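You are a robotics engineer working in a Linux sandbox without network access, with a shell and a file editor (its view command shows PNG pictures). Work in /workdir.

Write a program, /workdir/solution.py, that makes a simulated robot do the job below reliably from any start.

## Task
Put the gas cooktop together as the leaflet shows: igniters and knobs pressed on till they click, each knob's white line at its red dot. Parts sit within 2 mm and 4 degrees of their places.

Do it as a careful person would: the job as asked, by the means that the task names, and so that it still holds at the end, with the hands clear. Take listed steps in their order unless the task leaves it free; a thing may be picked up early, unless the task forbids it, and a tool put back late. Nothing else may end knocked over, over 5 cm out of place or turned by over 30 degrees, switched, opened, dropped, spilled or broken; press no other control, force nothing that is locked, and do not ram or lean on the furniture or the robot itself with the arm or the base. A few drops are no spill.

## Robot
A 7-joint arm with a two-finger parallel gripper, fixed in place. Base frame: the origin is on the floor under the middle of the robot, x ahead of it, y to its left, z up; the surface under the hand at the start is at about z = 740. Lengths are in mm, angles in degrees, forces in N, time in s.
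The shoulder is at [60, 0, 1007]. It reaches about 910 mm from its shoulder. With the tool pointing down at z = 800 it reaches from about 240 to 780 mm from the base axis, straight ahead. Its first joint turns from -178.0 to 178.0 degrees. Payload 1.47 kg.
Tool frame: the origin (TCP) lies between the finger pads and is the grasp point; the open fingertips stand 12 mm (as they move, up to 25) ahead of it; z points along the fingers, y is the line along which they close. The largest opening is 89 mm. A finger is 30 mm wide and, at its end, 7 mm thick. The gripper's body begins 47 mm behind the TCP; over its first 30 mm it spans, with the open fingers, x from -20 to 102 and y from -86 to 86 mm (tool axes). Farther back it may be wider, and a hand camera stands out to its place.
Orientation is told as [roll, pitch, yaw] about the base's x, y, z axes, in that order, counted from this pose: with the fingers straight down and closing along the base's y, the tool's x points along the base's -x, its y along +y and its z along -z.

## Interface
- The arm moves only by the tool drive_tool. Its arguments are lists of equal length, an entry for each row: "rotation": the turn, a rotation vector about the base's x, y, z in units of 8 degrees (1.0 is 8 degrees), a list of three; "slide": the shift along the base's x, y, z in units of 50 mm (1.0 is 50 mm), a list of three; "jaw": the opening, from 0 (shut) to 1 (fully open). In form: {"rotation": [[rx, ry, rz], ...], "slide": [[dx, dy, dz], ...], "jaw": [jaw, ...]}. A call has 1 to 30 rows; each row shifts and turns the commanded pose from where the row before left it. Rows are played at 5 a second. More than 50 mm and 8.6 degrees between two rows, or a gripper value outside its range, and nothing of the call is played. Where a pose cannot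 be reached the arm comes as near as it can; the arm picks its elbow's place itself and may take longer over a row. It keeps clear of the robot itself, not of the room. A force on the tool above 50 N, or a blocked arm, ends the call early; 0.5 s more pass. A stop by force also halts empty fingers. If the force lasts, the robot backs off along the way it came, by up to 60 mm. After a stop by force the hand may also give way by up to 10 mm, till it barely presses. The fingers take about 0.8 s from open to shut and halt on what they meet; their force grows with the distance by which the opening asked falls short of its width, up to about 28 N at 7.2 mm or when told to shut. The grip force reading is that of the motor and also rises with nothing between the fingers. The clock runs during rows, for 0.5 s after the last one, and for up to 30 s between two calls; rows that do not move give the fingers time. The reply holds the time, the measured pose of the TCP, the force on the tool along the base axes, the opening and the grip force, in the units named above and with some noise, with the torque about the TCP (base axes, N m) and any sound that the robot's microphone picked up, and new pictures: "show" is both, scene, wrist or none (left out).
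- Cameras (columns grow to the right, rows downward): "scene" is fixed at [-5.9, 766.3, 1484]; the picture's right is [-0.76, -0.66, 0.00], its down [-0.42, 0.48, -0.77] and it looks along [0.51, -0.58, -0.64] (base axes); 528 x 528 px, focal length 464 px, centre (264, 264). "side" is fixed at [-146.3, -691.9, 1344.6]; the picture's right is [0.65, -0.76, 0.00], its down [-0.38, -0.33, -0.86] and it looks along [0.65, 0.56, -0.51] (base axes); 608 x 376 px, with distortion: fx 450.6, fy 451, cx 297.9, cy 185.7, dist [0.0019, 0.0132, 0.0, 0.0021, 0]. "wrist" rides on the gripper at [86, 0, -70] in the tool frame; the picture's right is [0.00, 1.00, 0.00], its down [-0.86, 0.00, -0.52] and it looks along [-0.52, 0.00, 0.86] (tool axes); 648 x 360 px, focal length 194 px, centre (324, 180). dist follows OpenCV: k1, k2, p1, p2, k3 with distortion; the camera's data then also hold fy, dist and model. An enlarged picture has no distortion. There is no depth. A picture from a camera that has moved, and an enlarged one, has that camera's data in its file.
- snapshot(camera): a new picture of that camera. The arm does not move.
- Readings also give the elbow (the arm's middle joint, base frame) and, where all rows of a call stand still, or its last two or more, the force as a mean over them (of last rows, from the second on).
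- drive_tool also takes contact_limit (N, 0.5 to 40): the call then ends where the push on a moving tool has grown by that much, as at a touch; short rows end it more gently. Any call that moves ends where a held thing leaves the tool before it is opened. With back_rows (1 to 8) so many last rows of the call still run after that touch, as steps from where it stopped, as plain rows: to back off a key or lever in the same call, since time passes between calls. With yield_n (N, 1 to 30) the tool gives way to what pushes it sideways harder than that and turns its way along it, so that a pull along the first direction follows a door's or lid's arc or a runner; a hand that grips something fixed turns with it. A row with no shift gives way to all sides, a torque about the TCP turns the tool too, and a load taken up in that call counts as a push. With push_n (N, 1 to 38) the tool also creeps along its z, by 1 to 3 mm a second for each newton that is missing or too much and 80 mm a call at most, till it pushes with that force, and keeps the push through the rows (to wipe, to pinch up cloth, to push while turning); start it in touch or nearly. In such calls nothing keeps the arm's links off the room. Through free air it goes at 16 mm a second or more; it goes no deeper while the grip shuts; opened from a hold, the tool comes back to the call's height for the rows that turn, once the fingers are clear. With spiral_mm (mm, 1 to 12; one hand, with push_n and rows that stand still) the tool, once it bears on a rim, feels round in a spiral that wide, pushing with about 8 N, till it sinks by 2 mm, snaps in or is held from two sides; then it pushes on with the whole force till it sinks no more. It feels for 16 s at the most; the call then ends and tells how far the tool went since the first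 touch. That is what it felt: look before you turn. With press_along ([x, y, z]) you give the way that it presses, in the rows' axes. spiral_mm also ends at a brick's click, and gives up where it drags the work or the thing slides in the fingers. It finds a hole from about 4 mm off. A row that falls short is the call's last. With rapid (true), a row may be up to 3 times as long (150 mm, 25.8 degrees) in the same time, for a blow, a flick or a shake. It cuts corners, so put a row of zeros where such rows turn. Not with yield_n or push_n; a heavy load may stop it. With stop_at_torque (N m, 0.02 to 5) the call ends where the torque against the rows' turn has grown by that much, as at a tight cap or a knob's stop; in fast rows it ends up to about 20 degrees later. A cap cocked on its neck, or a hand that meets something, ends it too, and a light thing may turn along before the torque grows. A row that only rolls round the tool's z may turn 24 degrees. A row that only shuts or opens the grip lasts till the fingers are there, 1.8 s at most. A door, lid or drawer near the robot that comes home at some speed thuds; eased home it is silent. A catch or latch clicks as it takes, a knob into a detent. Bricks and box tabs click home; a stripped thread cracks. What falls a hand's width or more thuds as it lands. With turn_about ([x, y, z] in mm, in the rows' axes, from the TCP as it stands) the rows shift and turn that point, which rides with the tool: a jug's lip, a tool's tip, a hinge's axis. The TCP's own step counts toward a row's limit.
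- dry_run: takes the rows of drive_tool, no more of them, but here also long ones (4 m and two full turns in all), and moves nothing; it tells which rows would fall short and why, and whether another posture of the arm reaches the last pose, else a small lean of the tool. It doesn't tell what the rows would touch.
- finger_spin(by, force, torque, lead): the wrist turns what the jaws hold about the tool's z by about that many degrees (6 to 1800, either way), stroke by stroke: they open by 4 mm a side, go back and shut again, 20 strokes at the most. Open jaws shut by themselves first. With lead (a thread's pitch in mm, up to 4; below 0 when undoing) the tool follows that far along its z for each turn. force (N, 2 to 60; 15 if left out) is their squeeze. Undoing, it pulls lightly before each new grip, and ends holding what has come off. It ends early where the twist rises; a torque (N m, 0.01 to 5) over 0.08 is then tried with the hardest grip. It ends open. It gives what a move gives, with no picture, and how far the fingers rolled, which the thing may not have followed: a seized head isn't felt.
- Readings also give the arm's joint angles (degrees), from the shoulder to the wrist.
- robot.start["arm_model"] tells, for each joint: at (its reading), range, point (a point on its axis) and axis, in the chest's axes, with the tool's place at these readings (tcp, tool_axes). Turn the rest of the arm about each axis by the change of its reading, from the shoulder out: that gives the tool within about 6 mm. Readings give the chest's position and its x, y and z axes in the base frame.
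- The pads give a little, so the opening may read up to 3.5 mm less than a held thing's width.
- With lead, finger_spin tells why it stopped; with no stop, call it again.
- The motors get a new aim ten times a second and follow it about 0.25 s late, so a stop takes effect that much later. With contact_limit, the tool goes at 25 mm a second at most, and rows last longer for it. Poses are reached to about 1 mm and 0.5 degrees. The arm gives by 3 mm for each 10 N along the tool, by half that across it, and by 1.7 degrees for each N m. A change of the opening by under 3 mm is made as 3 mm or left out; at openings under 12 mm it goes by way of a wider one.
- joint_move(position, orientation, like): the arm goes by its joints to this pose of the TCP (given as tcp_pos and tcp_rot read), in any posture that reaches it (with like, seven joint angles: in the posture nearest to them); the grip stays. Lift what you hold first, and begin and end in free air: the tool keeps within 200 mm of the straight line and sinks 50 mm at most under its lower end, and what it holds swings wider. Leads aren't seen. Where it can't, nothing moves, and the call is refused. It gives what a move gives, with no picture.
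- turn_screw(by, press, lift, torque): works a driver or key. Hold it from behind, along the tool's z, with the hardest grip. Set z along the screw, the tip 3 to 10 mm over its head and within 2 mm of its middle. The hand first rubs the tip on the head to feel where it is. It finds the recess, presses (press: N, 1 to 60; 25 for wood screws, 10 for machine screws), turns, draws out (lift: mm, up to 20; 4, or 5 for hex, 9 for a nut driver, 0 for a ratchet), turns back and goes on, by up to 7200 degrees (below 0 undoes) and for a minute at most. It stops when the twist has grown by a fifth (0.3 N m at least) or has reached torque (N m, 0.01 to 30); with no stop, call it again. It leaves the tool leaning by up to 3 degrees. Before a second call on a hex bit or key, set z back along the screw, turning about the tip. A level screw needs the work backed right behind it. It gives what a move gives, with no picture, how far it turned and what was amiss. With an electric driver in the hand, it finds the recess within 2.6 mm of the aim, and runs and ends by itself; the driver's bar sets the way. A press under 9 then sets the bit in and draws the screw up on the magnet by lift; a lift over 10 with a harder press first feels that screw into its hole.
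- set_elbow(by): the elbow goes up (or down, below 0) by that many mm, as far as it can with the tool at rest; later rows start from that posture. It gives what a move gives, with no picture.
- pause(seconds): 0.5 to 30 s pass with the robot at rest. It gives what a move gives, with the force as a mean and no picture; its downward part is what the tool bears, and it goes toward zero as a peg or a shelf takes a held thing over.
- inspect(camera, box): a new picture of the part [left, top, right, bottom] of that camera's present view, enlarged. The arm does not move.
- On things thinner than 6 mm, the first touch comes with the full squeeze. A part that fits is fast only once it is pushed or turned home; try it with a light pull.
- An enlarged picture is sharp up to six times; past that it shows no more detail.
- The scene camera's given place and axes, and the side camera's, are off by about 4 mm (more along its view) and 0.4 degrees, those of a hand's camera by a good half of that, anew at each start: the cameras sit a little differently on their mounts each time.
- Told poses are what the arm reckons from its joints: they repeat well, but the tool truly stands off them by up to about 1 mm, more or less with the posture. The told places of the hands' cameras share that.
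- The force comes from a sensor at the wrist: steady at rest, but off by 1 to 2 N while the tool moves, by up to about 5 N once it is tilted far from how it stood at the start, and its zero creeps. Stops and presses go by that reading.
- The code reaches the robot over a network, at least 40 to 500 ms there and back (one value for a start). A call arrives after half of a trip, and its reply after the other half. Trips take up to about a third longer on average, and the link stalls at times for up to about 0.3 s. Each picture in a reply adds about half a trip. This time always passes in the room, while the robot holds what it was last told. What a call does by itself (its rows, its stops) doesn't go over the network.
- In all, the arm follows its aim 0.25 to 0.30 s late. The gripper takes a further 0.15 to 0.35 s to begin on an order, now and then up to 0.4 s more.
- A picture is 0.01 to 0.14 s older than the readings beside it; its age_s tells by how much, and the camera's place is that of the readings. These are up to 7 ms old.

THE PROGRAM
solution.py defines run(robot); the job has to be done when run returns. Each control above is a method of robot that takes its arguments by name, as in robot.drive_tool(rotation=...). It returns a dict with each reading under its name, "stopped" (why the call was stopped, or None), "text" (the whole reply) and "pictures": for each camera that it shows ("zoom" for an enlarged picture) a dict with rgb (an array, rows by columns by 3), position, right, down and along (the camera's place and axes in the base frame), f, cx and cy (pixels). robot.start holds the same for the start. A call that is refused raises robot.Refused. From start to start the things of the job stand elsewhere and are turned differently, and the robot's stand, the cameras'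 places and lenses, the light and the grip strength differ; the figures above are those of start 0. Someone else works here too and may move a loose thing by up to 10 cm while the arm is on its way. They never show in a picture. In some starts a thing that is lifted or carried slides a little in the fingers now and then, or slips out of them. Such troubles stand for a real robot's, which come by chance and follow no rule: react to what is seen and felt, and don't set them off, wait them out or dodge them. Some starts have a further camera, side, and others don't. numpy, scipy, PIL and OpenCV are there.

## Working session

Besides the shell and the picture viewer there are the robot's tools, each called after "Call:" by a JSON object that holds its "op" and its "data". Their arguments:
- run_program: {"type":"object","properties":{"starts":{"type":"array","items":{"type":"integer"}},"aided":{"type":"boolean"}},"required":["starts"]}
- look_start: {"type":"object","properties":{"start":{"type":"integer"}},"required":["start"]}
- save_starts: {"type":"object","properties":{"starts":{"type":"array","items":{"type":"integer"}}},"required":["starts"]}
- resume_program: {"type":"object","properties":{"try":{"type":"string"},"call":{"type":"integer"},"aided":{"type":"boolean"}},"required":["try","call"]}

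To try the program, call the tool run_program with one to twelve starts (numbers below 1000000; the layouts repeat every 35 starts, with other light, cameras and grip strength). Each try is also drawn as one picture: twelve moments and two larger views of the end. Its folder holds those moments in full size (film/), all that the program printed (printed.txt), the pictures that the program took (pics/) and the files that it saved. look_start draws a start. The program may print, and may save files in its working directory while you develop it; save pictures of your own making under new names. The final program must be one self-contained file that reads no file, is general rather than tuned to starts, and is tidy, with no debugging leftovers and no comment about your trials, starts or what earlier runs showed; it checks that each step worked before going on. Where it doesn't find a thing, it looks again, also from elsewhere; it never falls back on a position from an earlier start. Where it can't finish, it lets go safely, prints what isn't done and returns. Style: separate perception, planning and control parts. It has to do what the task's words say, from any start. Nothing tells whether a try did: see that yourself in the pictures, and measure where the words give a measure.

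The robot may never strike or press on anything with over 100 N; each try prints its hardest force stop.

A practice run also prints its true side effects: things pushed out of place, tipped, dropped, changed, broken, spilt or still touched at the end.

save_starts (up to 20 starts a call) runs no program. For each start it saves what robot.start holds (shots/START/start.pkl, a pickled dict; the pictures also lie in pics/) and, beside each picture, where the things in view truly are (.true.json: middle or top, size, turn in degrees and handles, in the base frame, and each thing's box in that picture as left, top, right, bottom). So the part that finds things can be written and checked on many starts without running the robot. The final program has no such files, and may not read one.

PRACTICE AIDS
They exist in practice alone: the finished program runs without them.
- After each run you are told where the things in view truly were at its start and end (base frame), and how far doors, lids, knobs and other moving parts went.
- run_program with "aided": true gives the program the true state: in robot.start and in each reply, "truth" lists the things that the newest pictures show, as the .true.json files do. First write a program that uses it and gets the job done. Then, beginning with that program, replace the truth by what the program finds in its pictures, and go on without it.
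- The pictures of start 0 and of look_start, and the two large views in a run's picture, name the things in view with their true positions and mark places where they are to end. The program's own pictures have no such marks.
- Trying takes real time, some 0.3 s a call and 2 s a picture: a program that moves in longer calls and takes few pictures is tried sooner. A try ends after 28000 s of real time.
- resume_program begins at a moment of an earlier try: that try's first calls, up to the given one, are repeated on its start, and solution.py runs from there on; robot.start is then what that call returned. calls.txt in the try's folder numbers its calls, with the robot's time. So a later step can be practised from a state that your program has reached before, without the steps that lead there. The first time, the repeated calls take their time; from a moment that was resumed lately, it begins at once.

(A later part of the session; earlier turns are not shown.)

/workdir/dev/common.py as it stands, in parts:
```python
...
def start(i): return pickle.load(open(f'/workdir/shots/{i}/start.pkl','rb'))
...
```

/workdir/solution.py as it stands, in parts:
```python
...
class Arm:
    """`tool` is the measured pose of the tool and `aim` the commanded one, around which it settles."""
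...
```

View /tmp/a.png

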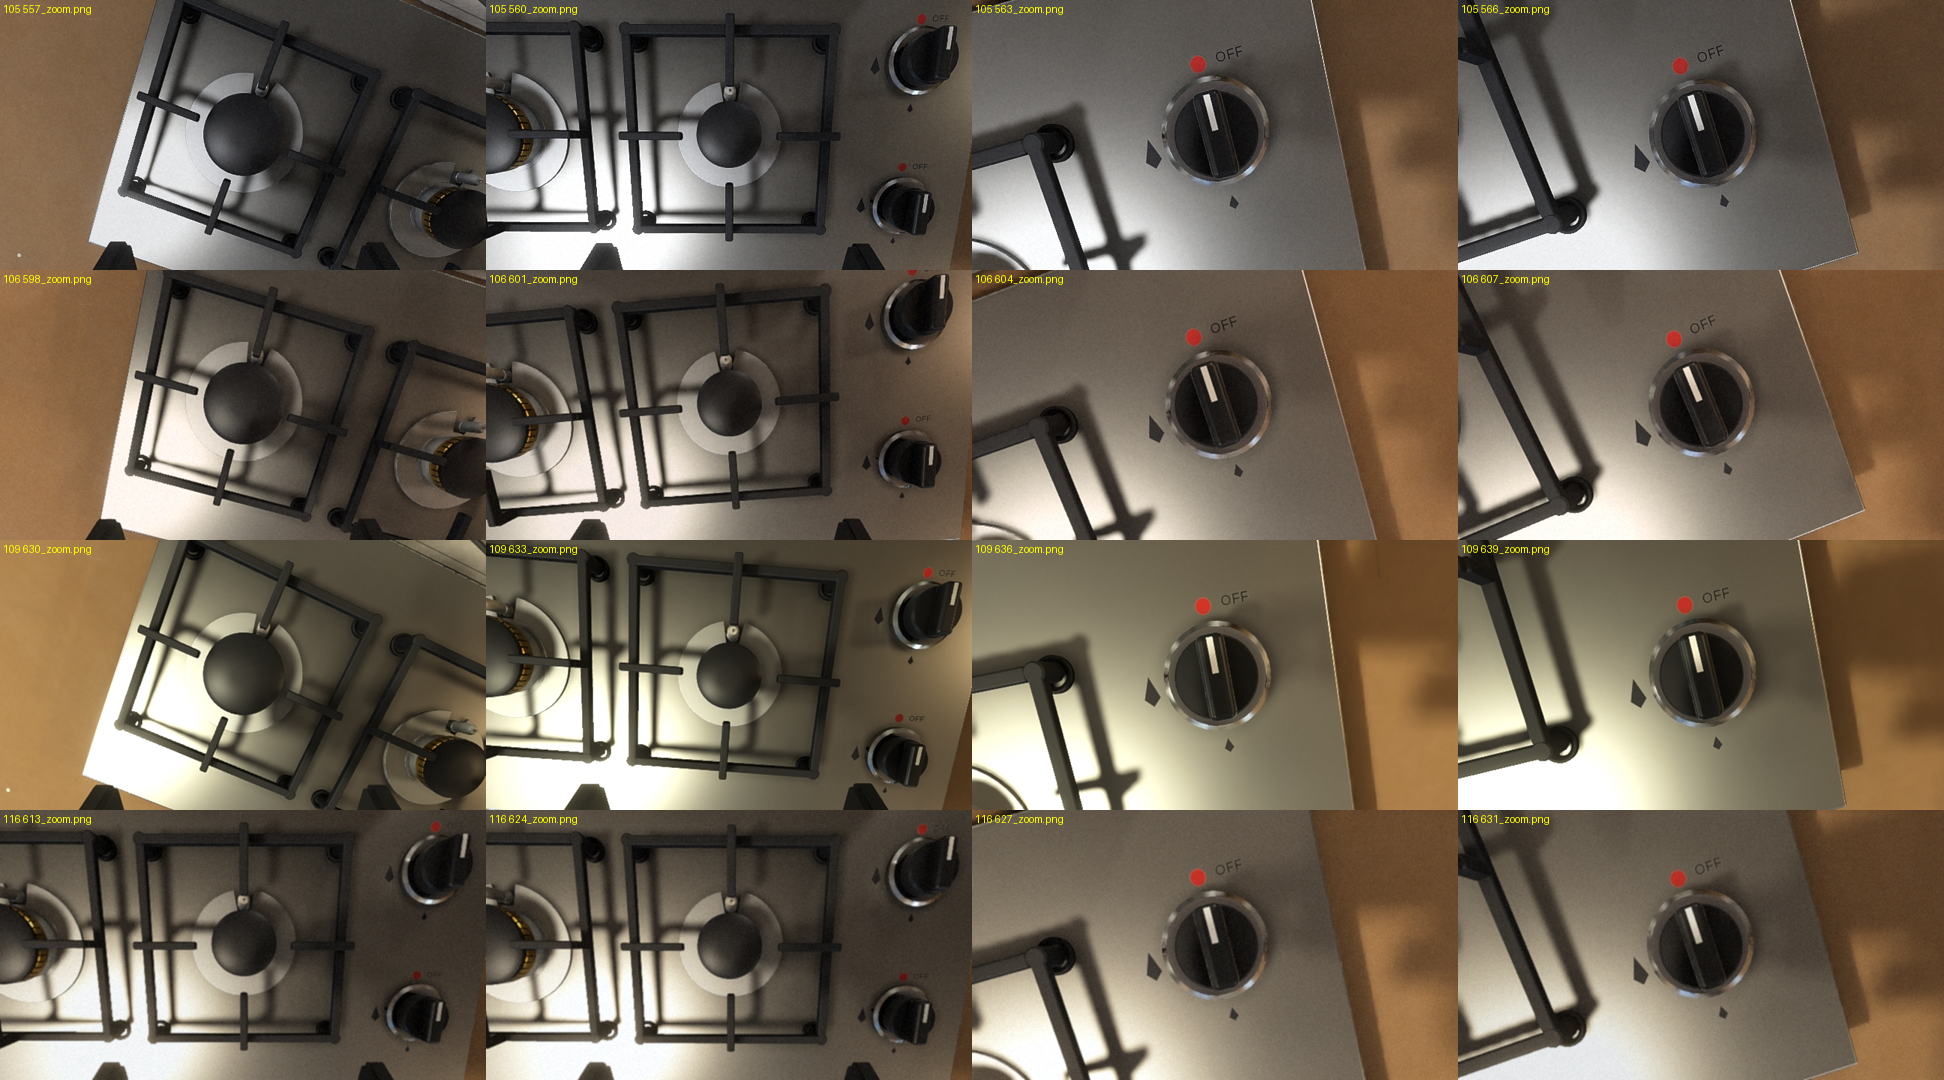

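Call:
{"op": "run_program", "data": {"starts": [117,118,119,120,121,122,123,124,125,126,127,128]}}

```text
start 117: the program ran to its end; ended at 1122 s after 620 calls; force stops 0; side effects: none; picture: runs/049_start117/film.png
truly, at the start (base frame, mm): large burner base middle [165.0, 557.0, 749.0], turned -40.0 degrees; large burner crown middle [-51.0, 537.0, 749.0], turned 10.0 degrees; large burner cap middle [63.0, 638.0, 747.0], turned -108.0 degrees; pan support middle [279.0, 732.0, 766.0], turned -65.0 degrees; knob seal middle [266.0, 217.0, 744.0], turned -2.0 degrees; knob collar middle [395.0, 114.0, 745.0], turned -108.0 degrees; small burner base middle [618.0, 88.0, 749.0], turned -48.0 degrees; small burner crown middle [704.0, -87.0, 749.0], turned -18.0 degrees; small burner cap middle [592.0, -82.0, 747.0], turned 177.0 degrees; pan support middle [817.0, 134.0, 766.0], turned 162.0 degrees; knob seal middle [183.0, 374.0, 744.0], turned 131.0 degrees; knob collar middle [501.0, 23.0, 745.0], turned 65.0 degrees; igniter middle [303.0, 273.0, 744.0], turned 122.0 degrees; burner knob middle [73.0, 471.0, 753.0], turned -124.0 degrees; igniter middle [329.0, 228.0, 744.0], turned -79.0 degrees; burner knob middle [131.0, 346.0, 753.0], turned -171.0 degrees
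truly, at the end (base frame, mm): large burner base middle [339.0, 469.0, 788.0], turned -45.0 degrees; large burner crown middle [338.0, 469.0, 799.0], turned -40.0 degrees; large burner cap middle [338.0, 469.0, 809.0], turned -138.0 degrees; pan support middle [473.0, 334.0, 805.0], turned -135.0 degrees; knob seal middle [624.0, 267.0, 783.0], turned -65.0 degrees; knob collar middle [540.0, 183.0, 784.0], turned -97.0 degrees; small burner base middle [473.0, 335.0, 788.0], turned -44.0 degrees; small burner crown middle [472.0, 334.0, 799.0], turned 19.0 degrees; small burner cap middle [472.0, 333.0, 809.0], turned -143.0 degrees; pan support middle [338.0, 469.0, 805.0], turned -135.0 degrees; knob seal middle [540.0, 182.0, 783.0], turned 83.0 degrees; knob collar middle [624.0, 267.0, 784.0], turned 85.0 degrees; igniter middle [366.0, 497.0, 795.0], turned 148.0 degrees; burner knob middle [540.0, 182.0, 802.0], turned -45.0 degrees; igniter middle [496.0, 358.0, 795.0], turned -35.0 degrees; burner knob middle [624.0, 267.0, 802.0], turned -45.0 degrees
knob seal: it slipped out of the fingers
pan support: it slipped out of the fingers
pan support: it has slid too far in the fingers
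The cooktop is put together.

start 118: the program ran to its end; ended at 1163 s after 585 calls; force stops 1, the hardest at 50 N; side effects: none; picture: runs/049_start118/film.png
truly, at the start (base frame, mm): large burner base middle [573.0, 391.0, 749.0], turned -117.0 degrees; large burner crown middle [405.0, 447.0, 749.0], turned 41.0 degrees; large burner cap middle [434.0, 337.0, 747.0], turned -90.0 degrees; pan support middle [765.0, 380.0, 766.0], turned 9.0 degrees; knob seal middle [391.0, -71.0, 744.0], turned -114.0 degrees; knob collar middle [421.0, -182.0, 745.0], turned 18.0 degrees; small burner base middle [535.0, -338.0, 749.0], turned -67.0 degrees; small burner crown middle [416.0, -492.0, 749.0], turned -5.0 degrees; small burner cap middle [426.0, -374.0, 747.0], turned 26.0 degrees; pan support middle [715.0, -388.0, 766.0], turned -23.0 degrees; knob seal middle [435.0, -15.0, 744.0], turned -84.0 degrees; knob collar middle [416.0, -282.0, 745.0], turned 174.0 degrees; igniter middle [420.0, 116.0, 744.0], turned 176.0 degrees; burner knob middle [429.0, 263.0, 753.0], turned 51.0 degrees; igniter middle [378.0, -9.0, 744.0], turned 53.0 degrees; burner knob middle [405.0, 165.0, 753.0], turned 115.0 degrees
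truly, at the end (base frame, mm): large burner base middle [621.0, 142.0, 788.0], turned -91.0 degrees; large burner crown middle [621.0, 142.0, 799.0], turned 1.0 degrees; large burner cap middle [621.0, 142.0, 809.0], turned -119.0 degrees; pan support middle [621.0, -48.0, 805.0], turned 0.0 degrees; knob seal middle [561.0, -203.0, 783.0], turned -120.0 degrees; knob collar middle [561.0, -204.0, 784.0], turned 28.0 degrees; small burner base middle [621.0, -48.0, 788.0], turned -90.0 degrees; small burner crown middle [621.0, -48.0, 799.0], turned 45.0 degrees; small burner cap middle [621.0, -48.0, 809.0], turned 76.0 degrees; pan support middle [620.0, 141.0, 805.0], turned 0.0 degrees; knob seal middle [681.0, -204.0, 783.0], turned -34.0 degrees; knob collar middle [680.0, -204.0, 784.0], turned -167.0 degrees; igniter middle [654.0, -48.0, 795.0], turned 86.0 degrees; burner knob middle [680.0, -203.0, 802.0], turned -90.0 degrees; igniter middle [660.0, 142.0, 795.0], turned -54.0 degrees; burner knob middle [560.0, -203.0, 802.0], turned -90.0 degrees
pan support: it has slid too far in the fingers
pan support: it has slid too far in the fingers
The cooktop is put together.

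start 119: the program ran to its end; ended at 1117 s after 538 calls; force stops 0; side effects: none; picture: runs/049_start119/film.png
truly, at the start (base frame, mm): large burner base middle [501.0, 420.0, 749.0], turned -114.0 degrees; large burner crown middle [483.0, 546.0, 749.0], turned 89.0 degrees; large burner cap middle [357.0, 431.0, 747.0], turned 74.0 degrees; pan support middle [672.0, 427.0, 766.0], turned -94.0 degrees; knob seal middle [352.0, -216.0, 744.0], turned 10.0 degrees; knob collar middle [360.0, -88.0, 745.0], turned -30.0 degrees; small burner base middle [505.0, -311.0, 749.0], turned -61.0 degrees; small burner crown middle [381.0, -448.0, 749.0], turned 117.0 degrees; small burner cap middle [369.0, -306.0, 747.0], turned 52.0 degrees; pan support middle [696.0, -346.0, 766.0], turned -52.0 degrees; knob seal middle [356.0, 15.0, 744.0], turned 73.0 degrees; knob collar middle [490.0, -452.0, 745.0], turned -59.0 degrees; igniter middle [348.0, 136.0, 744.0], turned 177.0 degrees; burner knob middle [389.0, 347.0, 753.0], turned -64.0 degrees; igniter middle [371.0, 185.0, 744.0], turned -164.0 degrees; burner knob middle [367.0, 281.0, 753.0], turned 71.0 degrees
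truly, at the end (base frame, mm): large burner base middle [570.0, 191.0, 788.0], turned -90.0 degrees; large burner crown middle [571.0, 191.0, 799.0], turned 58.0 degrees; large burner cap middle [571.0, 192.0, 809.0], turned 34.0 degrees; pan support middle [570.0, 2.0, 805.0], turned -90.0 degrees; knob seal middle [631.0, -153.0, 783.0], turned 25.0 degrees; knob collar middle [631.0, -154.0, 784.0], turned -30.0 degrees; small burner base middle [571.0, 1.0, 788.0], turned -90.0 degrees; small burner crown middle [571.0, 1.0, 799.0], turned 167.0 degrees; small burner cap middle [570.0, 1.0, 809.0], turned 92.0 degrees; pan support middle [571.0, 192.0, 805.0], turned 0.0 degrees; knob seal middle [511.0, -154.0, 783.0], turned 70.0 degrees; knob collar middle [511.0, -153.0, 784.0], turned -29.0 degrees; igniter middle [604.0, 2.0, 795.0], turned 48.0 degrees; burner knob middle [510.0, -153.0, 802.0], turned -90.0 degrees; igniter middle [610.0, 192.0, 795.0], turned 114.0 degrees; burner knob middle [630.0, -153.0, 802.0], turned -90.0 degrees
The cooktop is put together.

start 120: the program ran to its end; ended at 1069 s after 551 calls; force stops 0; side effects: none; picture: runs/049_start120/film.png
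truly, at the start (base frame, mm): large burner base middle [420.0, 291.0, 749.0], turned -94.0 degrees; large burner crown middle [432.0, 413.0, 749.0], turned -29.0 degrees; large burner cap middle [528.0, 356.0, 747.0], turned 172.0 degrees; pan support middle [701.0, 360.0, 766.0], turned -92.0 degrees; knob seal middle [354.0, -71.0, 744.0], turned 110.0 degrees; knob collar middle [377.0, -194.0, 745.0], turned -101.0 degrees; small burner base middle [469.0, -388.0, 749.0], turned -97.0 degrees; small burner crown middle [394.0, -526.0, 749.0], turned -32.0 degrees; small burner cap middle [370.0, -388.0, 747.0], turned -178.0 degrees; pan support middle [695.0, -438.0, 766.0], turned -113.0 degrees; knob seal middle [368.0, -121.0, 744.0], turned 116.0 degrees; knob collar middle [342.0, -270.0, 745.0], turned 175.0 degrees; igniter middle [401.0, 45.0, 744.0], turned 144.0 degrees; burner knob middle [356.0, 184.0, 753.0], turned -77.0 degrees; igniter middle [401.0, -62.0, 744.0], turned 99.0 degrees; burner knob middle [369.0, 115.0, 753.0], turned -144.0 degrees
truly, at the end (base frame, mm): large burner base middle [571.0, 92.0, 788.0], turned -91.0 degrees; large burner crown middle [570.0, 92.0, 799.0], turned -69.0 degrees; large burner cap middle [571.0, 92.0, 809.0], turned 142.0 degrees; pan support middle [570.0, 92.0, 805.0], turned -90.0 degrees; knob seal middle [511.0, -253.0, 783.0], turned 111.0 degrees; knob collar middle [511.0, -254.0, 784.0], turned -101.0 degrees; small burner base middle [571.0, -98.0, 788.0], turned -90.0 degrees; small burner crown middle [570.0, -98.0, 799.0], turned 18.0 degrees; small burner cap middle [570.0, -98.0, 809.0], turned -138.0 degrees; pan support middle [571.0, -98.0, 805.0], turned -90.0 degrees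; knob seal middle [631.0, -253.0, 783.0], turned 114.0 degrees; knob collar middle [631.0, -253.0, 784.0], turned -166.0 degrees; igniter middle [604.0, -98.0, 795.0], turned -43.0 degrees; burner knob middle [510.0, -253.0, 802.0], turned -91.0 degrees; igniter middle [610.0, 92.0, 795.0], turned 127.0 degrees; burner knob middle [630.0, -253.0, 802.0], turned -90.0 degrees
igniter: it does not lie as it was laid
small burner base: the fingers did not get hold of it
knob seal: it slipped out of the fingers
The cooktop is put together.

start 121: the program ran to its end; ended at 1042 s after 521 calls; force stops 0; side effects: none; picture: runs/049_start121/film.png
truly, at the start (base frame, mm): large burner base middle [496.0, 386.0, 749.0], turned -103.0 degrees; large burner crown middle [461.0, 503.0, 749.0], turned -93.0 degrees; large burner cap middle [368.0, 493.0, 747.0], turned 122.0 degrees; pan support middle [720.0, 445.0, 766.0], turned 15.0 degrees; knob seal middle [342.0, -20.0, 744.0], turned 150.0 degrees; knob collar middle [363.0, -104.0, 745.0], turned -84.0 degrees; small burner base middle [528.0, -347.0, 749.0], turned 26.0 degrees; small burner crown middle [419.0, -280.0, 749.0], turned -37.0 degrees; small burner cap middle [364.0, -364.0, 747.0], turned -153.0 degrees; pan support middle [751.0, -341.0, 766.0], turned -79.0 degrees; knob seal middle [344.0, -273.0, 744.0], turned -75.0 degrees; knob collar middle [363.0, -185.0, 745.0], turned -101.0 degrees; igniter middle [322.0, 155.0, 744.0], turned -151.0 degrees; burner knob middle [372.0, 358.0, 753.0], turned -159.0 degrees; igniter middle [388.0, -5.0, 744.0], turned 139.0 degrees; burner knob middle [367.0, 219.0, 753.0], turned -123.0 degrees
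truly, at the end (base frame, mm): large burner base middle [571.0, 192.0, 788.0], turned -90.0 degrees; large burner crown middle [570.0, 192.0, 799.0], turned -123.0 degrees; large burner cap middle [571.0, 192.0, 809.0], turned 82.0 degrees; pan support middle [570.0, 2.0, 805.0], turned 90.0 degrees; knob seal middle [630.0, -154.0, 783.0], turned 129.0 degrees; knob collar middle [511.0, -154.0, 784.0], turned -83.0 degrees; small burner base middle [571.0, 2.0, 788.0], turned -90.0 degrees; small burner crown middle [571.0, 2.0, 799.0], turned 2.0 degrees; small burner cap middle [570.0, 2.0, 809.0], turned -103.0 degrees; pan support middle [570.0, 192.0, 805.0], turned 0.0 degrees; knob seal middle [510.0, -153.0, 783.0], turned -57.0 degrees; knob collar middle [630.0, -153.0, 784.0], turned -81.0 degrees; igniter middle [610.0, 192.0, 795.0], turned 90.0 degrees; burner knob middle [630.0, -153.0, 802.0], turned -90.0 degrees; igniter middle [604.0, 2.0, 795.0], turned -87.0 degrees; burner knob middle [510.0, -153.0, 802.0], turned -90.0 degrees
igniter: it no longer shows where it lay
The cooktop is put together.

start 122: the program ran to its end; ended at 934 s after 531 calls; force stops 1, the hardest at 50 N; side effects: none; picture: runs/049_start122/film.png
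truly, at the start (base frame, mm): large burner base middle [645.0, -58.0, 749.0], turned -133.0 degrees; large burner crown middle [660.0, 109.0, 749.0], turned -9.0 degrees; large burner cap middle [472.0, 25.0, 747.0], turned 126.0 degrees; pan support middle [793.0, -219.0, 766.0], turned 133.0 degrees; knob seal middle [271.0, -228.0, 744.0], turned -31.0 degrees; knob collar middle [183.0, -333.0, 745.0], turned -59.0 degrees; small burner base middle [29.0, -526.0, 749.0], turned -60.0 degrees; small burner crown middle [43.0, -689.0, 749.0], turned -14.0 degrees; small burner cap middle [130.0, -611.0, 747.0], turned -1.0 degrees; pan support middle [296.0, -811.0, 766.0], turned 112.0 degrees; knob seal middle [240.0, -270.0, 744.0], turned 61.0 degrees; knob collar middle [69.0, -430.0, 745.0], turned 41.0 degrees; igniter middle [323.0, -236.0, 744.0], turned -162.0 degrees; burner knob middle [446.0, -59.0, 753.0], turned -20.0 degrees; igniter middle [301.0, -175.0, 744.0], turned 174.0 degrees; burner knob middle [410.0, -129.0, 753.0], turned 171.0 degrees
truly, at the end (base frame, mm): large burner base middle [539.0, -267.0, 788.0], turned -135.0 degrees; large burner crown middle [539.0, -268.0, 799.0], turned -49.0 degrees; large burner cap middle [539.0, -267.0, 809.0], turned 96.0 degrees; pan support middle [539.0, -268.0, 805.0], turned 135.0 degrees; knob seal middle [338.0, -554.0, 783.0], turned -91.0 degrees; knob collar middle [253.0, -469.0, 784.0], turned -59.0 degrees; small burner base middle [405.0, -402.0, 788.0], turned -135.0 degrees; small burner crown middle [405.0, -402.0, 799.0], turned 36.0 degrees; small burner cap middle [405.0, -402.0, 809.0], turned 38.0 degrees; pan support middle [404.0, -402.0, 805.0], turned 45.0 degrees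; knob seal middle [253.0, -469.0, 783.0], turned 51.0 degrees; knob collar middle [338.0, -554.0, 784.0], turned 61.0 degrees; igniter middle [567.0, -296.0, 795.0], turned 1.0 degrees; burner knob middle [337.0, -554.0, 802.0], turned -135.0 degrees; igniter middle [429.0, -426.0, 795.0], turned -93.0 degrees; burner knob middle [252.0, -469.0, 802.0], turned -135.0 degrees
small burner base: it no longer shows where it lay
The cooktop is put together.

start 123: the program ran to its end; ended at 1239 s after 584 calls; force stops 0; side effects: none; picture: runs/049_start123/film.png
truly, at the start (base frame, mm): large burner base middle [128.0, 536.0, 749.0], turned -56.0 degrees; large burner crown middle [39.0, 654.0, 749.0], turned -27.0 degrees; large burner cap middle [-29.0, 553.0, 747.0], turned 45.0 degrees; pan support middle [285.0, 751.0, 766.0], turned -39.0 degrees; knob seal middle [272.0, 187.0, 744.0], turned -5.0 degrees; knob collar middle [429.0, 89.0, 745.0], turned -9.0 degrees; small burner base middle [644.0, 63.0, 749.0], turned 18.0 degrees; small burner crown middle [734.0, -38.0, 749.0], turned 150.0 degrees; small burner cap middle [503.0, 9.0, 747.0], turned -59.0 degrees; pan support middle [820.0, 176.0, 766.0], turned -19.0 degrees; knob seal middle [358.0, 120.0, 744.0], turned 167.0 degrees; knob collar middle [684.0, -96.0, 745.0], turned -131.0 degrees; igniter middle [163.0, 285.0, 744.0], turned 15.0 degrees; burner knob middle [82.0, 425.0, 753.0], turned 113.0 degrees; igniter middle [234.0, 236.0, 744.0], turned 156.0 degrees; burner knob middle [207.0, 336.0, 753.0], turned -63.0 degrees
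truly, at the end (base frame, mm): large burner base middle [338.0, 469.0, 788.0], turned -46.0 degrees; large burner crown middle [339.0, 469.0, 799.0], turned -67.0 degrees; large burner cap middle [339.0, 469.0, 809.0], turned 5.0 degrees; pan support middle [472.0, 333.0, 805.0], turned -45.0 degrees; knob seal middle [540.0, 182.0, 783.0], turned -20.0 degrees; knob collar middle [625.0, 267.0, 784.0], turned 1.0 degrees; small burner base middle [473.0, 335.0, 788.0], turned -45.0 degrees; small burner crown middle [473.0, 335.0, 799.0], turned -170.0 degrees; small burner cap middle [473.0, 334.0, 809.0], turned -29.0 degrees; pan support middle [338.0, 469.0, 805.0], turned 135.0 degrees; knob seal middle [625.0, 267.0, 783.0], turned 159.0 degrees; knob collar middle [540.0, 182.0, 784.0], turned -101.0 degrees; igniter middle [496.0, 358.0, 795.0], turned 18.0 degrees; burner knob middle [624.0, 267.0, 802.0], turned -45.0 degrees; igniter middle [366.0, 496.0, 795.0], turned 82.0 degrees; burner knob middle [540.0, 182.0, 802.0], turned -45.0 degrees
knob seal: it slipped out of the fingers
pan support: it has slid too far in the fingers
The cooktop is put together.

start 124: the program ran to its end; ended at 972 s after 498 calls; force stops 0; side effects: none; picture: runs/049_start124/film.png
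truly, at the start (base frame, mm): large burner base middle [196.0, 606.0, 749.0], turned 127.0 degrees; large burner crown middle [113.0, 689.0, 749.0], turned -138.0 degrees; large burner cap middle [147.0, 499.0, 747.0], turned 49.0 degrees; pan support middle [294.0, 756.0, 766.0], turned -50.0 degrees; knob seal middle [308.0, 230.0, 744.0], turned -46.0 degrees; knob collar middle [415.0, 114.0, 745.0], turned -113.0 degrees; small burner base middle [656.0, 60.0, 749.0], turned 14.0 degrees; small burner crown middle [581.0, -65.0, 749.0], turned -122.0 degrees; small burner cap middle [731.0, -55.0, 747.0], turned -71.0 degrees; pan support middle [837.0, 151.0, 766.0], turned 121.0 degrees; knob seal middle [370.0, 181.0, 744.0], turned -130.0 degrees; knob collar middle [478.0, 40.0, 745.0], turned -53.0 degrees; igniter middle [239.0, 284.0, 765.0], turned -45.0 degrees; burner knob middle [77.0, 441.0, 753.0], turned 165.0 degrees; igniter middle [210.0, 243.0, 744.0], turned 46.0 degrees; burner knob middle [179.0, 362.0, 753.0], turned -166.0 degrees
truly, at the end (base frame, mm): large burner base middle [339.0, 469.0, 788.0], turned -45.0 degrees; large burner crown middle [338.0, 468.0, 799.0], turned -168.0 degrees; large burner cap middle [339.0, 469.0, 809.0], turned 20.0 degrees; pan support middle [338.0, 469.0, 805.0], turned 45.0 degrees; knob seal middle [540.0, 182.0, 783.0], turned 4.0 degrees; knob collar middle [625.0, 267.0, 784.0], turned -102.0 degrees; small burner base middle [473.0, 334.0, 788.0], turned -45.0 degrees; small burner crown middle [472.0, 334.0, 799.0], turned -82.0 degrees; small burner cap middle [473.0, 334.0, 809.0], turned -31.0 degrees; pan support middle [472.0, 334.0, 805.0], turned 45.0 degrees; knob seal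 middle [624.0, 267.0, 783.0], turned -140.0 degrees; knob collar middle [540.0, 182.0, 784.0], turned -34.0 degrees; igniter middle [496.0, 358.0, 795.0], turned -65.0 degrees; burner knob middle [624.0, 267.0, 802.0], turned -45.0 degrees; igniter middle [366.0, 496.0, 795.0], turned 82.0 degrees; burner knob middle [540.0, 182.0, 802.0], turned -44.0 degrees
The cooktop is put together.

start 125: the program ran to its end; ended at 953 s after 552 calls; force stops 0; side effects: none; picture: runs/049_start125/film.png
truly, at the start (base frame, mm): large burner base middle [58.0, 615.0, 749.0], turned -65.0 degrees; large burner crown middle [-121.0, 648.0, 749.0], turned -12.0 degrees; large burner cap middle [-48.0, 552.0, 747.0], turned -132.0 degrees; pan support middle [161.0, 772.0, 766.0], turned -26.0 degrees; knob seal middle [232.0, 291.0, 744.0], turned -81.0 degrees; knob collar middle [360.0, 145.0, 745.0], turned -12.0 degrees; small burner base middle [542.0, 109.0, 749.0], turned 52.0 degrees; small burner crown middle [673.0, 49.0, 749.0], turned 47.0 degrees; small burner cap middle [542.0, -41.0, 747.0], turned -141.0 degrees; pan support middle [766.0, 245.0, 766.0], turned -171.0 degrees; knob seal middle [280.0, 198.0, 744.0], turned -63.0 degrees; knob collar middle [422.0, 77.0, 745.0], turned -162.0 degrees; igniter middle [183.0, 378.0, 744.0], turned 117.0 degrees; burner knob middle [-10.0, 481.0, 753.0], turned -63.0 degrees; igniter middle [168.0, 310.0, 744.0], turned 58.0 degrees; burner knob middle [100.0, 420.0, 753.0], turned -46.0 degrees
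truly, at the end (base frame, mm): large burner base middle [268.0, 539.0, 788.0], turned -45.0 degrees; large burner crown middle [268.0, 539.0, 799.0], turned -52.0 degrees; large burner cap middle [268.0, 539.0, 809.0], turned -172.0 degrees; pan support middle [401.0, 404.0, 805.0], turned -45.0 degrees; knob seal middle [554.0, 338.0, 783.0], turned 173.0 degrees; knob collar middle [469.0, 254.0, 784.0], turned -2.0 degrees; small burner base middle [403.0, 405.0, 788.0], turned -45.0 degrees; small burner crown middle [402.0, 405.0, 799.0], turned 86.0 degrees; small burner cap middle [402.0, 405.0, 809.0], turned -91.0 degrees; pan support middle [267.0, 539.0, 805.0], turned -135.0 degrees; knob seal middle [469.0, 253.0, 783.0], turned -55.0 degrees; knob collar middle [554.0, 338.0, 784.0], turned -143.0 degrees; burner knob middle [469.0, 253.0, 802.0], turned -45.0 degrees; igniter middle [295.0, 567.0, 795.0], turned 101.0 degrees; burner knob middle [554.0, 337.0, 802.0], turned -45.0 degrees; gas cooktop middle [373.0, 433.0, 770.0], turned -45.0 degrees
knob seal: it slipped out of the fingers
The cooktop is put together.

start 126: the program ran to its end; ended at 1260 s after 621 calls; force stops 0; side effects: none; picture: runs/049_start126/film.png
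truly, at the start (base frame, mm): large burner base middle [518.0, 390.0, 749.0], turned 95.0 degrees; large burner crown middle [494.0, 531.0, 749.0], turned 114.0 degrees; large burner cap middle [402.0, 391.0, 747.0], turned -161.0 degrees; pan support middle [708.0, 428.0, 766.0], turned 65.0 degrees; knob seal middle [355.0, -214.0, 744.0], turned -80.0 degrees; knob collar middle [365.0, -148.0, 745.0], turned 123.0 degrees; small burner base middle [566.0, -292.0, 749.0], turned -76.0 degrees; small burner crown middle [596.0, -416.0, 749.0], turned 43.0 degrees; small burner cap middle [391.0, -284.0, 747.0], turned 43.0 degrees; pan support middle [790.0, -332.0, 766.0], turned 161.0 degrees; knob seal middle [371.0, 40.0, 744.0], turned -66.0 degrees; knob collar middle [436.0, -392.0, 745.0], turned -51.0 degrees; igniter middle [318.0, 212.0, 744.0], turned -36.0 degrees; burner knob middle [355.0, 297.0, 753.0], turned -98.0 degrees; igniter middle [337.0, 92.0, 744.0], turned -155.0 degrees; burner knob middle [379.0, 212.0, 753.0], turned -151.0 degrees
truly, at the end (base frame, mm): large burner base middle [571.0, 191.0, 788.0], turned -90.0 degrees; large burner crown middle [570.0, 192.0, 799.0], turned 81.0 degrees; large burner cap middle [570.0, 192.0, 809.0], turned 169.0 degrees; pan support middle [570.0, 192.0, 805.0], turned 0.0 degrees; knob seal middle [510.0, -153.0, 783.0], turned -65.0 degrees; knob collar middle [631.0, -153.0, 784.0], turned 132.0 degrees; small burner base middle [571.0, 1.0, 788.0], turned -90.0 degrees; small burner crown middle [570.0, 1.0, 799.0], turned 90.0 degrees; small burner cap middle [570.0, 2.0, 809.0], turned 83.0 degrees; pan support middle [570.0, 2.0, 805.0], turned -90.0 degrees; knob seal middle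 [630.0, -154.0, 783.0], turned -170.0 degrees; knob collar middle [511.0, -153.0, 784.0], turned -22.0 degrees; igniter middle [604.0, 2.0, 795.0], turned 27.0 degrees; burner knob middle [510.0, -153.0, 802.0], turned -90.0 degrees; igniter middle [610.0, 192.0, 795.0], turned 114.0 degrees; burner knob middle [630.0, -153.0, 802.0], turned -90.0 degrees
small burner crown: it slipped out of the fingers
small burner crown: it slipped out of the fingers
knob collar: it slipped out of the fingers
pan support: it has slid too far in the fingers
pan support: it slipped out of the fingers
pan support: it does not look right
The cooktop is put together.

start 127: the program ran to its end; ended at 1195 s after 554 calls; force stops 1, the hardest at 50 N; side effects: none; picture: runs/049_start127/film.png
truly, at the start (base frame, mm): large burner base middle [561.0, 313.0, 749.0], turned 85.0 degrees; large burner crown middle [426.0, 391.0, 749.0], turned -157.0 degrees; large burner cap middle [420.0, 260.0, 747.0], turned -15.0 degrees; pan support middle [762.0, 357.0, 766.0], turned -130.0 degrees; knob seal middle [332.0, -1.0, 744.0], turned 140.0 degrees; knob collar middle [346.0, -155.0, 745.0], turned -49.0 degrees; small burner base middle [529.0, -387.0, 749.0], turned -65.0 degrees; small burner crown middle [510.0, -504.0, 749.0], turned -24.0 degrees; small burner cap middle [393.0, -549.0, 747.0], turned -24.0 degrees; pan support middle [737.0, -459.0, 766.0], turned 62.0 degrees; knob seal middle [343.0, -69.0, 744.0], turned -21.0 degrees; knob collar middle [370.0, -247.0, 745.0], turned -93.0 degrees; igniter middle [320.0, 22.0, 744.0], turned -10.0 degrees; burner knob middle [370.0, 162.0, 753.0], turned -39.0 degrees; igniter middle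 [370.0, -13.0, 765.0], turned -90.0 degrees; burner knob middle [367.0, 90.0, 753.0], turned 84.0 degrees
truly, at the end (base frame, mm): large burner base middle [571.0, 92.0, 788.0], turned -90.0 degrees; large burner crown middle [571.0, 92.0, 799.0], turned 163.0 degrees; large burner cap middle [571.0, 92.0, 809.0], turned -45.0 degrees; pan support middle [570.0, 93.0, 805.0], turned -90.0 degrees; knob seal middle [631.0, -254.0, 783.0], turned 114.0 degrees; knob collar middle [631.0, -254.0, 784.0], turned -40.0 degrees; small burner base middle [571.0, -98.0, 788.0], turned -90.0 degrees; small burner crown middle [571.0, -99.0, 799.0], turned 17.0 degrees; small burner cap middle [570.0, -98.0, 809.0], turned 26.0 degrees; pan support middle [570.0, -99.0, 805.0], turned 0.0 degrees; knob seal middle [511.0, -254.0, 783.0], turned -76.0 degrees; knob collar middle [511.0, -254.0, 784.0], turned -83.0 degrees; igniter middle [610.0, 92.0, 795.0], turned 4.0 degrees; burner knob middle [630.0, -253.0, 802.0], turned -90.0 degrees; igniter middle [604.0, -98.0, 795.0], turned -101.0 degrees; burner knob middle [510.0, -253.0, 802.0], turned -90.0 degrees
small burner base: it no longer shows where it lay
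small burner base: it has slid too far in the fingers
The cooktop is put together.

start 128: the program ran to its end; ended at 945 s after 521 calls; force stops 0; side effects: none; picture: runs/049_start128/film.png
truly, at the start (base frame, mm): large burner base middle [166.0, 571.0, 749.0], turned -44.0 degrees; large burner crown middle [-6.0, 544.0, 749.0], turned -180.0 degrees; large burner cap middle [95.0, 660.0, 747.0], turned 102.0 degrees; pan support middle [311.0, 769.0, 766.0], turned -146.0 degrees; knob seal middle [275.0, 196.0, 744.0], turned 33.0 degrees; knob collar middle [337.0, 171.0, 745.0], turned -40.0 degrees; small burner base middle [661.0, 85.0, 749.0], turned -12.0 degrees; small burner crown middle [730.0, 5.0, 749.0], turned -131.0 degrees; small burner cap middle [590.0, -73.0, 747.0], turned -44.0 degrees; pan support middle [816.0, 198.0, 766.0], turned 128.0 degrees; knob seal middle [461.0, 66.0, 744.0], turned 38.0 degrees; knob collar middle [691.0, -109.0, 745.0], turned -142.0 degrees; igniter middle [227.0, 250.0, 744.0], turned 76.0 degrees; burner knob middle [150.0, 351.0, 753.0], turned 63.0 degrees; igniter middle [229.0, 209.0, 744.0], turned 159.0 degrees; burner knob middle [181.0, 300.0, 753.0], turned 133.0 degrees
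truly, at the end (base frame, mm): large burner base middle [339.0, 469.0, 788.0], turned -46.0 degrees; large burner crown middle [339.0, 469.0, 799.0], turned 141.0 degrees; large burner cap middle [338.0, 469.0, 809.0], turned 72.0 degrees; pan support middle [473.0, 334.0, 805.0], turned 135.0 degrees; knob seal middle [540.0, 182.0, 783.0], turned 19.0 degrees; knob collar middle [624.0, 266.0, 784.0], turned -50.0 degrees; small burner base middle [473.0, 334.0, 788.0], turned -45.0 degrees; small burner crown middle [473.0, 334.0, 799.0], turned -101.0 degrees; small burner cap middle [473.0, 334.0, 809.0], turned -4.0 degrees; pan support middle [339.0, 468.0, 805.0], turned -135.0 degrees; knob seal middle [625.0, 267.0, 783.0], turned 58.0 degrees; knob collar middle [540.0, 183.0, 784.0], turned -112.0 degrees; igniter middle [366.0, 496.0, 795.0], turned 135.0 degrees; burner knob middle [540.0, 182.0, 802.0], turned -45.0 degrees; igniter middle [496.0, 358.0, 795.0], turned -5.0 degrees; burner knob middle [624.0, 267.0, 802.0], turned -45.0 degrees
The cooktop is put together.
```

```bash
cd /workdir && for s in 118 122 127; do echo == $s; awk '{$1="";$2="";print}' runs/049_start$s/calls.txt | sort | uniq -c | sort -rn | head -8; ls runs/049_start$s; done; ls runs/049_start122/pics | head -5; cat runs/049_start122/pics/$(ls runs/049_start122/pics | grep json | tail -1); cat build.sh
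```

```text
== 118
    328   s drive_tool
     93   s pause
     90   s inspect
     52   s joint_move
     22   s snapshot
calls.txt
film
film.png
pics
printed.txt
solution.py
== 122
    292   s drive_tool
     88   s pause
     83   s inspect
     43   s joint_move
     22   s snapshot
calls.txt
film
film.png
pics
printed.txt
solution.py
== 127
    297   s drive_tool
     93   s pause
     88   s inspect
     55   s joint_move
     21   s snapshot
calls.txt
film
film.png
pics
printed.txt
solution.py
000_scene.json
000_scene.png
000_side.json
000_side.png
000_wrist.json
{"position": [251.3, -468.9, 1006.2], "right": [-0.9254, -0.379, 0.0031], "down": [-0.3704, 0.906, 0.2052], "along": [-0.0806, 0.1887, -0.9787], "f": 581.0, "cx": 327.0, "cy": 306.0, "age_s": 0.043}#!/bin/bash
# usage: build.sh [final]
cd /workdir
if [ "$1" = final ]; then cat src/*.py | grep -v '^ *#DBG ' > solution.py
else (cat src/*.py | sed 's/^\( *\)#DBG /\1/'; cat dev/dbg.py) > solution.py; fi
python -c "import ast;ast.parse(open('solution.py').read())"
```

```bash
cd /workdir && cat > dev/stops.py <<'E'


import traceback
_note = Arm.note
LAST = []
def note(self, reply):
    stack = '<'.join(f.name for f in traceback.extract_stack()[-2:-9:-1])
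    line = f"{reply['clock']} {stack} {reply['tcp_pos']} F{reply['contact_force']} w{reply['gripper_width']} {reply.get('heard','')} {(reply['stopped'] or '')[:70]}"
    LAST.append(line)
    with open('out.txt', 'a') as f: f.write(line + '\n')
    _note(self, reply)
Arm.note = note
E
cat dev/final_v1.py dev/stops.py > solution.py
```

```text
(no output)
```

Call:
{"op": "run_program", "data": {"starts": [118,122,127]}}

```text
start 118: the program ran to its end; ended at 977 s after 517 calls; force stops 0; side effects: none; picture: runs/050_start118/film.png
truly, at the start (base frame, mm): large burner base middle [573.0, 391.0, 749.0], turned -117.0 degrees; large burner crown middle [405.0, 447.0, 749.0], turned 41.0 degrees; large burner cap middle [434.0, 337.0, 747.0], turned -90.0 degrees; pan support middle [765.0, 380.0, 766.0], turned 9.0 degrees; knob seal middle [391.0, -71.0, 744.0], turned -114.0 degrees; knob collar middle [421.0, -182.0, 745.0], turned 18.0 degrees; small burner base middle [535.0, -338.0, 749.0], turned -67.0 degrees; small burner crown middle [416.0, -492.0, 749.0], turned -5.0 degrees; small burner cap middle [426.0, -374.0, 747.0], turned 26.0 degrees; pan support middle [715.0, -388.0, 766.0], turned -23.0 degrees; knob seal middle [435.0, -15.0, 744.0], turned -84.0 degrees; knob collar middle [416.0, -282.0, 745.0], turned 174.0 degrees; igniter middle [420.0, 116.0, 744.0], turned 176.0 degrees; burner knob middle [429.0, 263.0, 753.0], turned 51.0 degrees; igniter middle [378.0, -9.0, 744.0], turned 53.0 degrees; burner knob middle [405.0, 165.0, 753.0], turned 115.0 degrees
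truly, at the end (base frame, mm): large burner base middle [621.0, 142.0, 788.0], turned -89.0 degrees; large burner crown middle [621.0, 142.0, 799.0], turned 1.0 degrees; large burner cap middle [621.0, 142.0, 809.0], turned -119.0 degrees; pan support middle [620.0, -49.0, 805.0], turned -90.0 degrees; knob seal middle [560.0, -204.0, 783.0], turned -116.0 degrees; knob collar middle [681.0, -203.0, 784.0], turned 28.0 degrees; small burner base middle [621.0, -48.0, 788.0], turned -90.0 degrees; small burner crown middle [621.0, -48.0, 799.0], turned 45.0 degrees; small burner cap middle [620.0, -48.0, 809.0], turned 77.0 degrees; pan support middle [621.0, 142.0, 805.0], turned 0.0 degrees; knob seal middle [681.0, -203.0, 783.0], turned -65.0 degrees; knob collar middle [561.0, -204.0, 784.0], turned -167.0 degrees; igniter middle [654.0, -48.0, 795.0], turned 93.0 degrees; burner knob middle [680.0, -203.0, 802.0], turned -90.0 degrees; igniter middle [660.0, 142.0, 795.0], turned -72.0 degrees; burner knob middle [560.0, -203.0, 802.0], turned -90.0 degrees
The cooktop is put together.

start 122: the program ran to its end; ended at 897 s after 513 calls; force stops 0; side effects: none; picture: runs/050_start122/film.png
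truly, at the start (base frame, mm): large burner base middle [645.0, -58.0, 749.0], turned -133.0 degrees; large burner crown middle [660.0, 109.0, 749.0], turned -9.0 degrees; large burner cap middle [472.0, 25.0, 747.0], turned 126.0 degrees; pan support middle [793.0, -219.0, 766.0], turned 133.0 degrees; knob seal middle [271.0, -228.0, 744.0], turned -31.0 degrees; knob collar middle [183.0, -333.0, 745.0], turned -59.0 degrees; small burner base middle [29.0, -526.0, 749.0], turned -60.0 degrees; small burner crown middle [43.0, -689.0, 749.0], turned -14.0 degrees; small burner cap middle [130.0, -611.0, 747.0], turned -1.0 degrees; pan support middle [296.0, -811.0, 766.0], turned 112.0 degrees; knob seal middle [240.0, -270.0, 744.0], turned 61.0 degrees; knob collar middle [69.0, -430.0, 745.0], turned 41.0 degrees; igniter middle [323.0, -236.0, 744.0], turned -162.0 degrees; burner knob middle [446.0, -59.0, 753.0], turned -20.0 degrees; igniter middle [301.0, -175.0, 744.0], turned 174.0 degrees; burner knob middle [410.0, -129.0, 753.0], turned 171.0 degrees
truly, at the end (base frame, mm): large burner base middle [539.0, -267.0, 788.0], turned -135.0 degrees; large burner crown middle [539.0, -267.0, 799.0], turned -49.0 degrees; large burner cap middle [538.0, -267.0, 809.0], turned 96.0 degrees; pan support middle [539.0, -267.0, 805.0], turned 135.0 degrees; knob seal middle [253.0, -469.0, 783.0], turned -93.0 degrees; knob collar middle [253.0, -470.0, 784.0], turned -59.0 degrees; small burner base middle [405.0, -402.0, 788.0], turned -135.0 degrees; small burner crown middle [405.0, -402.0, 799.0], turned 36.0 degrees; small burner cap middle [405.0, -402.0, 809.0], turned 38.0 degrees; pan support middle [405.0, -402.0, 805.0], turned 45.0 degrees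; knob seal middle [338.0, -554.0, 783.0], turned 52.0 degrees; knob collar middle [338.0, -555.0, 784.0], turned 61.0 degrees; igniter middle [567.0, -296.0, 795.0], turned 71.0 degrees; burner knob middle [337.0, -554.0, 802.0], turned -136.0 degrees; igniter middle [429.0, -426.0, 795.0], turned -139.0 degrees; burner knob middle [252.0, -469.0, 802.0], turned -135.0 degrees
The cooktop is put together.

start 127: the program ran to its end; ended at 1132 s after 527 calls; force stops 0; side effects: none; picture: runs/050_start127/film.png
truly, at the start (base frame, mm): large burner base middle [561.0, 313.0, 749.0], turned 85.0 degrees; large burner crown middle [426.0, 391.0, 749.0], turned -157.0 degrees; large burner cap middle [420.0, 260.0, 747.0], turned -15.0 degrees; pan support middle [762.0, 357.0, 766.0], turned -130.0 degrees; knob seal middle [332.0, -1.0, 744.0], turned 140.0 degrees; knob collar middle [346.0, -155.0, 745.0], turned -49.0 degrees; small burner base middle [529.0, -387.0, 749.0], turned -65.0 degrees; small burner crown middle [510.0, -504.0, 749.0], turned -24.0 degrees; small burner cap middle [393.0, -549.0, 747.0], turned -24.0 degrees; pan support middle [737.0, -459.0, 766.0], turned 62.0 degrees; knob seal middle [343.0, -69.0, 744.0], turned -21.0 degrees; knob collar middle [370.0, -247.0, 745.0], turned -93.0 degrees; igniter middle [320.0, 22.0, 744.0], turned -10.0 degrees; burner knob middle [370.0, 162.0, 753.0], turned -39.0 degrees; igniter middle [370.0, -13.0, 765.0], turned -90.0 degrees; burner knob middle [367.0, 90.0, 753.0], turned 84.0 degrees
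truly, at the end (base frame, mm): large burner base middle [570.0, 91.0, 788.0], turned -90.0 degrees; large burner crown middle [570.0, 91.0, 799.0], turned 163.0 degrees; large burner cap middle [571.0, 92.0, 809.0], turned -45.0 degrees; pan support middle [570.0, 92.0, 805.0], turned -90.0 degrees; knob seal middle [630.0, -254.0, 783.0], turned 115.0 degrees; knob collar middle [630.0, -254.0, 784.0], turned -40.0 degrees; small burner base middle [571.0, -98.0, 788.0], turned -90.0 degrees; small burner crown middle [570.0, -98.0, 799.0], turned 20.0 degrees; small burner cap middle [570.0, -99.0, 809.0], turned 26.0 degrees; pan support middle [570.0, -99.0, 805.0], turned 0.0 degrees; knob seal middle [511.0, -253.0, 783.0], turned -72.0 degrees; knob collar middle [512.0, -253.0, 784.0], turned -83.0 degrees; igniter middle [610.0, 92.0, 795.0], turned 48.0 degrees; burner knob middle [510.0, -253.0, 802.0], turned -90.0 degrees; igniter middle [604.0, -98.0, 795.0], turned -100.0 degrees; burner knob middle [630.0, -253.0, 802.0], turned -90.0 degrees
The cooktop is put together.
```

```bash
cd /workdir && cat > solution.py <<'E'
def run(robot):
    print({k: v for k, v in robot.start.items() if k in ('stops so far', 'stopped', 'clock', 'tcp_pos', 'contact_force', 'gripper_width', 'heard')})
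E
python - <<'E'
import re
for s in (118,122,127):
    L=[l.split() for l in open(f'/workdir/runs/049_start{s}/calls.txt')]
    c={'drive_tool':'d','pause':'p','inspect':'I','snapshot':'S','joint_move':'j'}
    out='';t0=0
    for n,t,_,k in L:
        if int(n)%50==0: out+=f' [{n}] '
        out+=c[k]
    print(s,out)
E
```

```text
118 jpIjpIjpIdjddpdjpSjpSjpSjpSdddjpIjpIjpIjpIjpIjpIj [50] pIdjdjjpIdjjdpIdddddddddpSIdpIddddddjjddpISddddddd [100] ddddpIddpIdddddjdddddpSIddpIdddddddpISdddddddddddp [150] IdpIddddddpISddddddpIddjpIdpIddddddpISddddddpIddjp [200] IdjjpIddddddpISddddpIdjdjjpIdpIdddddddpISddddpIdjd [250] jjpIdpIddddddpISddddpIdjdjpIdpIddddddpISdddddpIdpI [300] djjpIddddddpISdddddpIdpIdpIdddddjjdpISddddpIdpIdpI [350] ddddddpISddddpIdpIdpIddddddpISddddpIddjpIddpIddddd [400] jddjjdpISddddddddddddjpIdpIdddddddjjdpISdddddddddd [450] ddpIdpIdddddjjddpIIdjjdddddddddddpIdpIdpIdddddddpI [500] IddddddddddddddpIddpIdpIddddddpIddpISdddddpIddjpId [550] pIdddddddpIddpISddddpIdjpIdpIdpIdpId
122 jpIjpIjpIdjddpdjpSjpSjpSjpSdddjpIjpIjpIdpIjpIjpIj [50] pIdjdjjpIdjpIdddddddddpSIddpIddddddddpISdddddddddd [100] pIddjjpIdddddddddpSIddjjdpIdddddddpISdddddddddjjdp [150] IdpIddddddpISddddddpIddjpIddpIdddpIdpIddpIdddddddp [200] ISddddddpIddjpIdpIddddddpISdddddpIdjdpIdpIdddddddp [250] ISddddpIddjpIdpIddddddpISddddpIdjdpIdpIddddddpISdd [300] dddpIdpIdjjdpIdddddjjdpISddddpIdpIdpIdddddjdpISddd [350] dpIdpIdpIddddddpISddddpIdpIdjpIddddddpISddddpIddpI [400] ddpIddddddjjdpISdddddddddddpIdjdpIdddddjdpISdddddd [450] ddddddddjjpIdpIddddddpIddpISdddddpIdjdpIdpIddddddd [500] pIddpISdddddpIddpIdpIdjpIdpId
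127 jpIjpIjpIdjddpdjpSjpSjpSjpSdddjpIjpIjpIjpIjpIjpIj [50] pIdjjdjjpIdjjpIdddddddddpSIdpIddddddddpISddddddddd [100] ddjjpIdjjpIddddddpISddddddddddpIdjjdpIdddddddjjdpI [150] SdddddpIddpIdpIddpIdjpIdpIdpIdpIddddddpIdpIdddddpI [200] dpIdpIddddddpISddddddpIdjdpIdpIddddddpISddddpIddjj [250] pIdpIdddddddpISddddpIdjjpIdpIddddddpISddddpIdjdpId [300] pIdddddddpISdddddpIddjjpIddjjpIddddddddpISddddpIdp [350] IddjjpIddddddddpISddddpIdpIdjpIddddddpISddddpIdpId [400] pIddddddpISdddddpIddjjpIddjpIddddddjjdpISddddddddd [450] dddjjpIdjpIddddddddpISdddddddddddddjjpIdpIddddddpI [500] ddpISdddddpIddpIdpIdddddjjddpIddpISddddpIddpIdpIdp [550] IdpId
```

Call:
{"op": "resume_program", "data": {"try": "049_start122", "call": 300}}

```text
start 122: the program ran to its end; ended at 541 s after 0 calls; force stops 1, the hardest at 50 N; side effects: ck lid1 is still touched; picture: runs/051_start122/film.png
truly, at the start (base frame, mm): large burner base middle [645.0, -58.0, 749.0], turned -133.0 degrees; large burner crown middle [660.0, 109.0, 749.0], turned -9.0 degrees; large burner cap middle [472.0, 25.0, 747.0], turned 126.0 degrees; pan support middle [793.0, -219.0, 766.0], turned 133.0 degrees; knob seal middle [271.0, -228.0, 744.0], turned -31.0 degrees; knob collar middle [183.0, -333.0, 745.0], turned -59.0 degrees; small burner base middle [29.0, -526.0, 749.0], turned -60.0 degrees; small burner crown middle [43.0, -689.0, 749.0], turned -14.0 degrees; small burner cap middle [130.0, -611.0, 747.0], turned -1.0 degrees; pan support middle [296.0, -811.0, 766.0], turned 112.0 degrees; knob seal middle [240.0, -270.0, 744.0], turned 61.0 degrees; knob collar middle [69.0, -430.0, 745.0], turned 41.0 degrees; igniter middle [323.0, -236.0, 744.0], turned -162.0 degrees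; burner knob middle [446.0, -59.0, 753.0], turned -20.0 degrees; igniter middle [301.0, -175.0, 744.0], turned 174.0 degrees; burner knob middle [410.0, -129.0, 753.0], turned 171.0 degrees
truly, at the end (base frame, mm): large burner base middle [539.0, -268.0, 788.0], turned -136.0 degrees; large burner crown middle [539.0, -268.0, 799.0], turned -49.0 degrees; large burner cap middle [539.0, -267.0, 809.0], turned 96.0 degrees; pan support middle [793.0, -219.0, 766.0], turned 133.0 degrees; knob seal middle [271.0, -228.0, 744.0], turned -31.0 degrees; knob collar middle [183.0, -333.0, 745.0], turned -59.0 degrees; small burner base middle [404.0, -402.0, 788.0], turned -135.0 degrees; small burner crown middle [405.0, -402.0, 799.0], turned 36.0 degrees; small burner cap middle [405.0, -402.0, 809.0], turned 39.0 degrees; pan support middle [296.0, -811.0, 766.0], turned 112.0 degrees; knob seal middle [240.0, -270.0, 744.0], turned 61.0 degrees; knob collar middle [69.0, -430.0, 745.0], turned 41.0 degrees; igniter middle [567.0, -296.0, 795.0], turned 22.0 degrees; burner knob middle [446.0, -59.0, 753.0], turned -20.0 degrees; igniter middle [429.0, -426.0, 796.0], turned -95.0 degrees; burner knob middle [410.0, -129.0, 753.0], turned 171.0 degrees
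{'stopped': "stopped in row 13: the force on the tool changed by as much as was asked; the commanded pose now lies on the row's line, as far along as the tool got", 'clock': 541.0, 'tcp_pos': [405.2, -402.5, 831.0], 'contact_force': [0.4, -0.3, 0.5], 'gripper_width': 49.6, 'stops so far': '1, the hardest at 50 N'}
```

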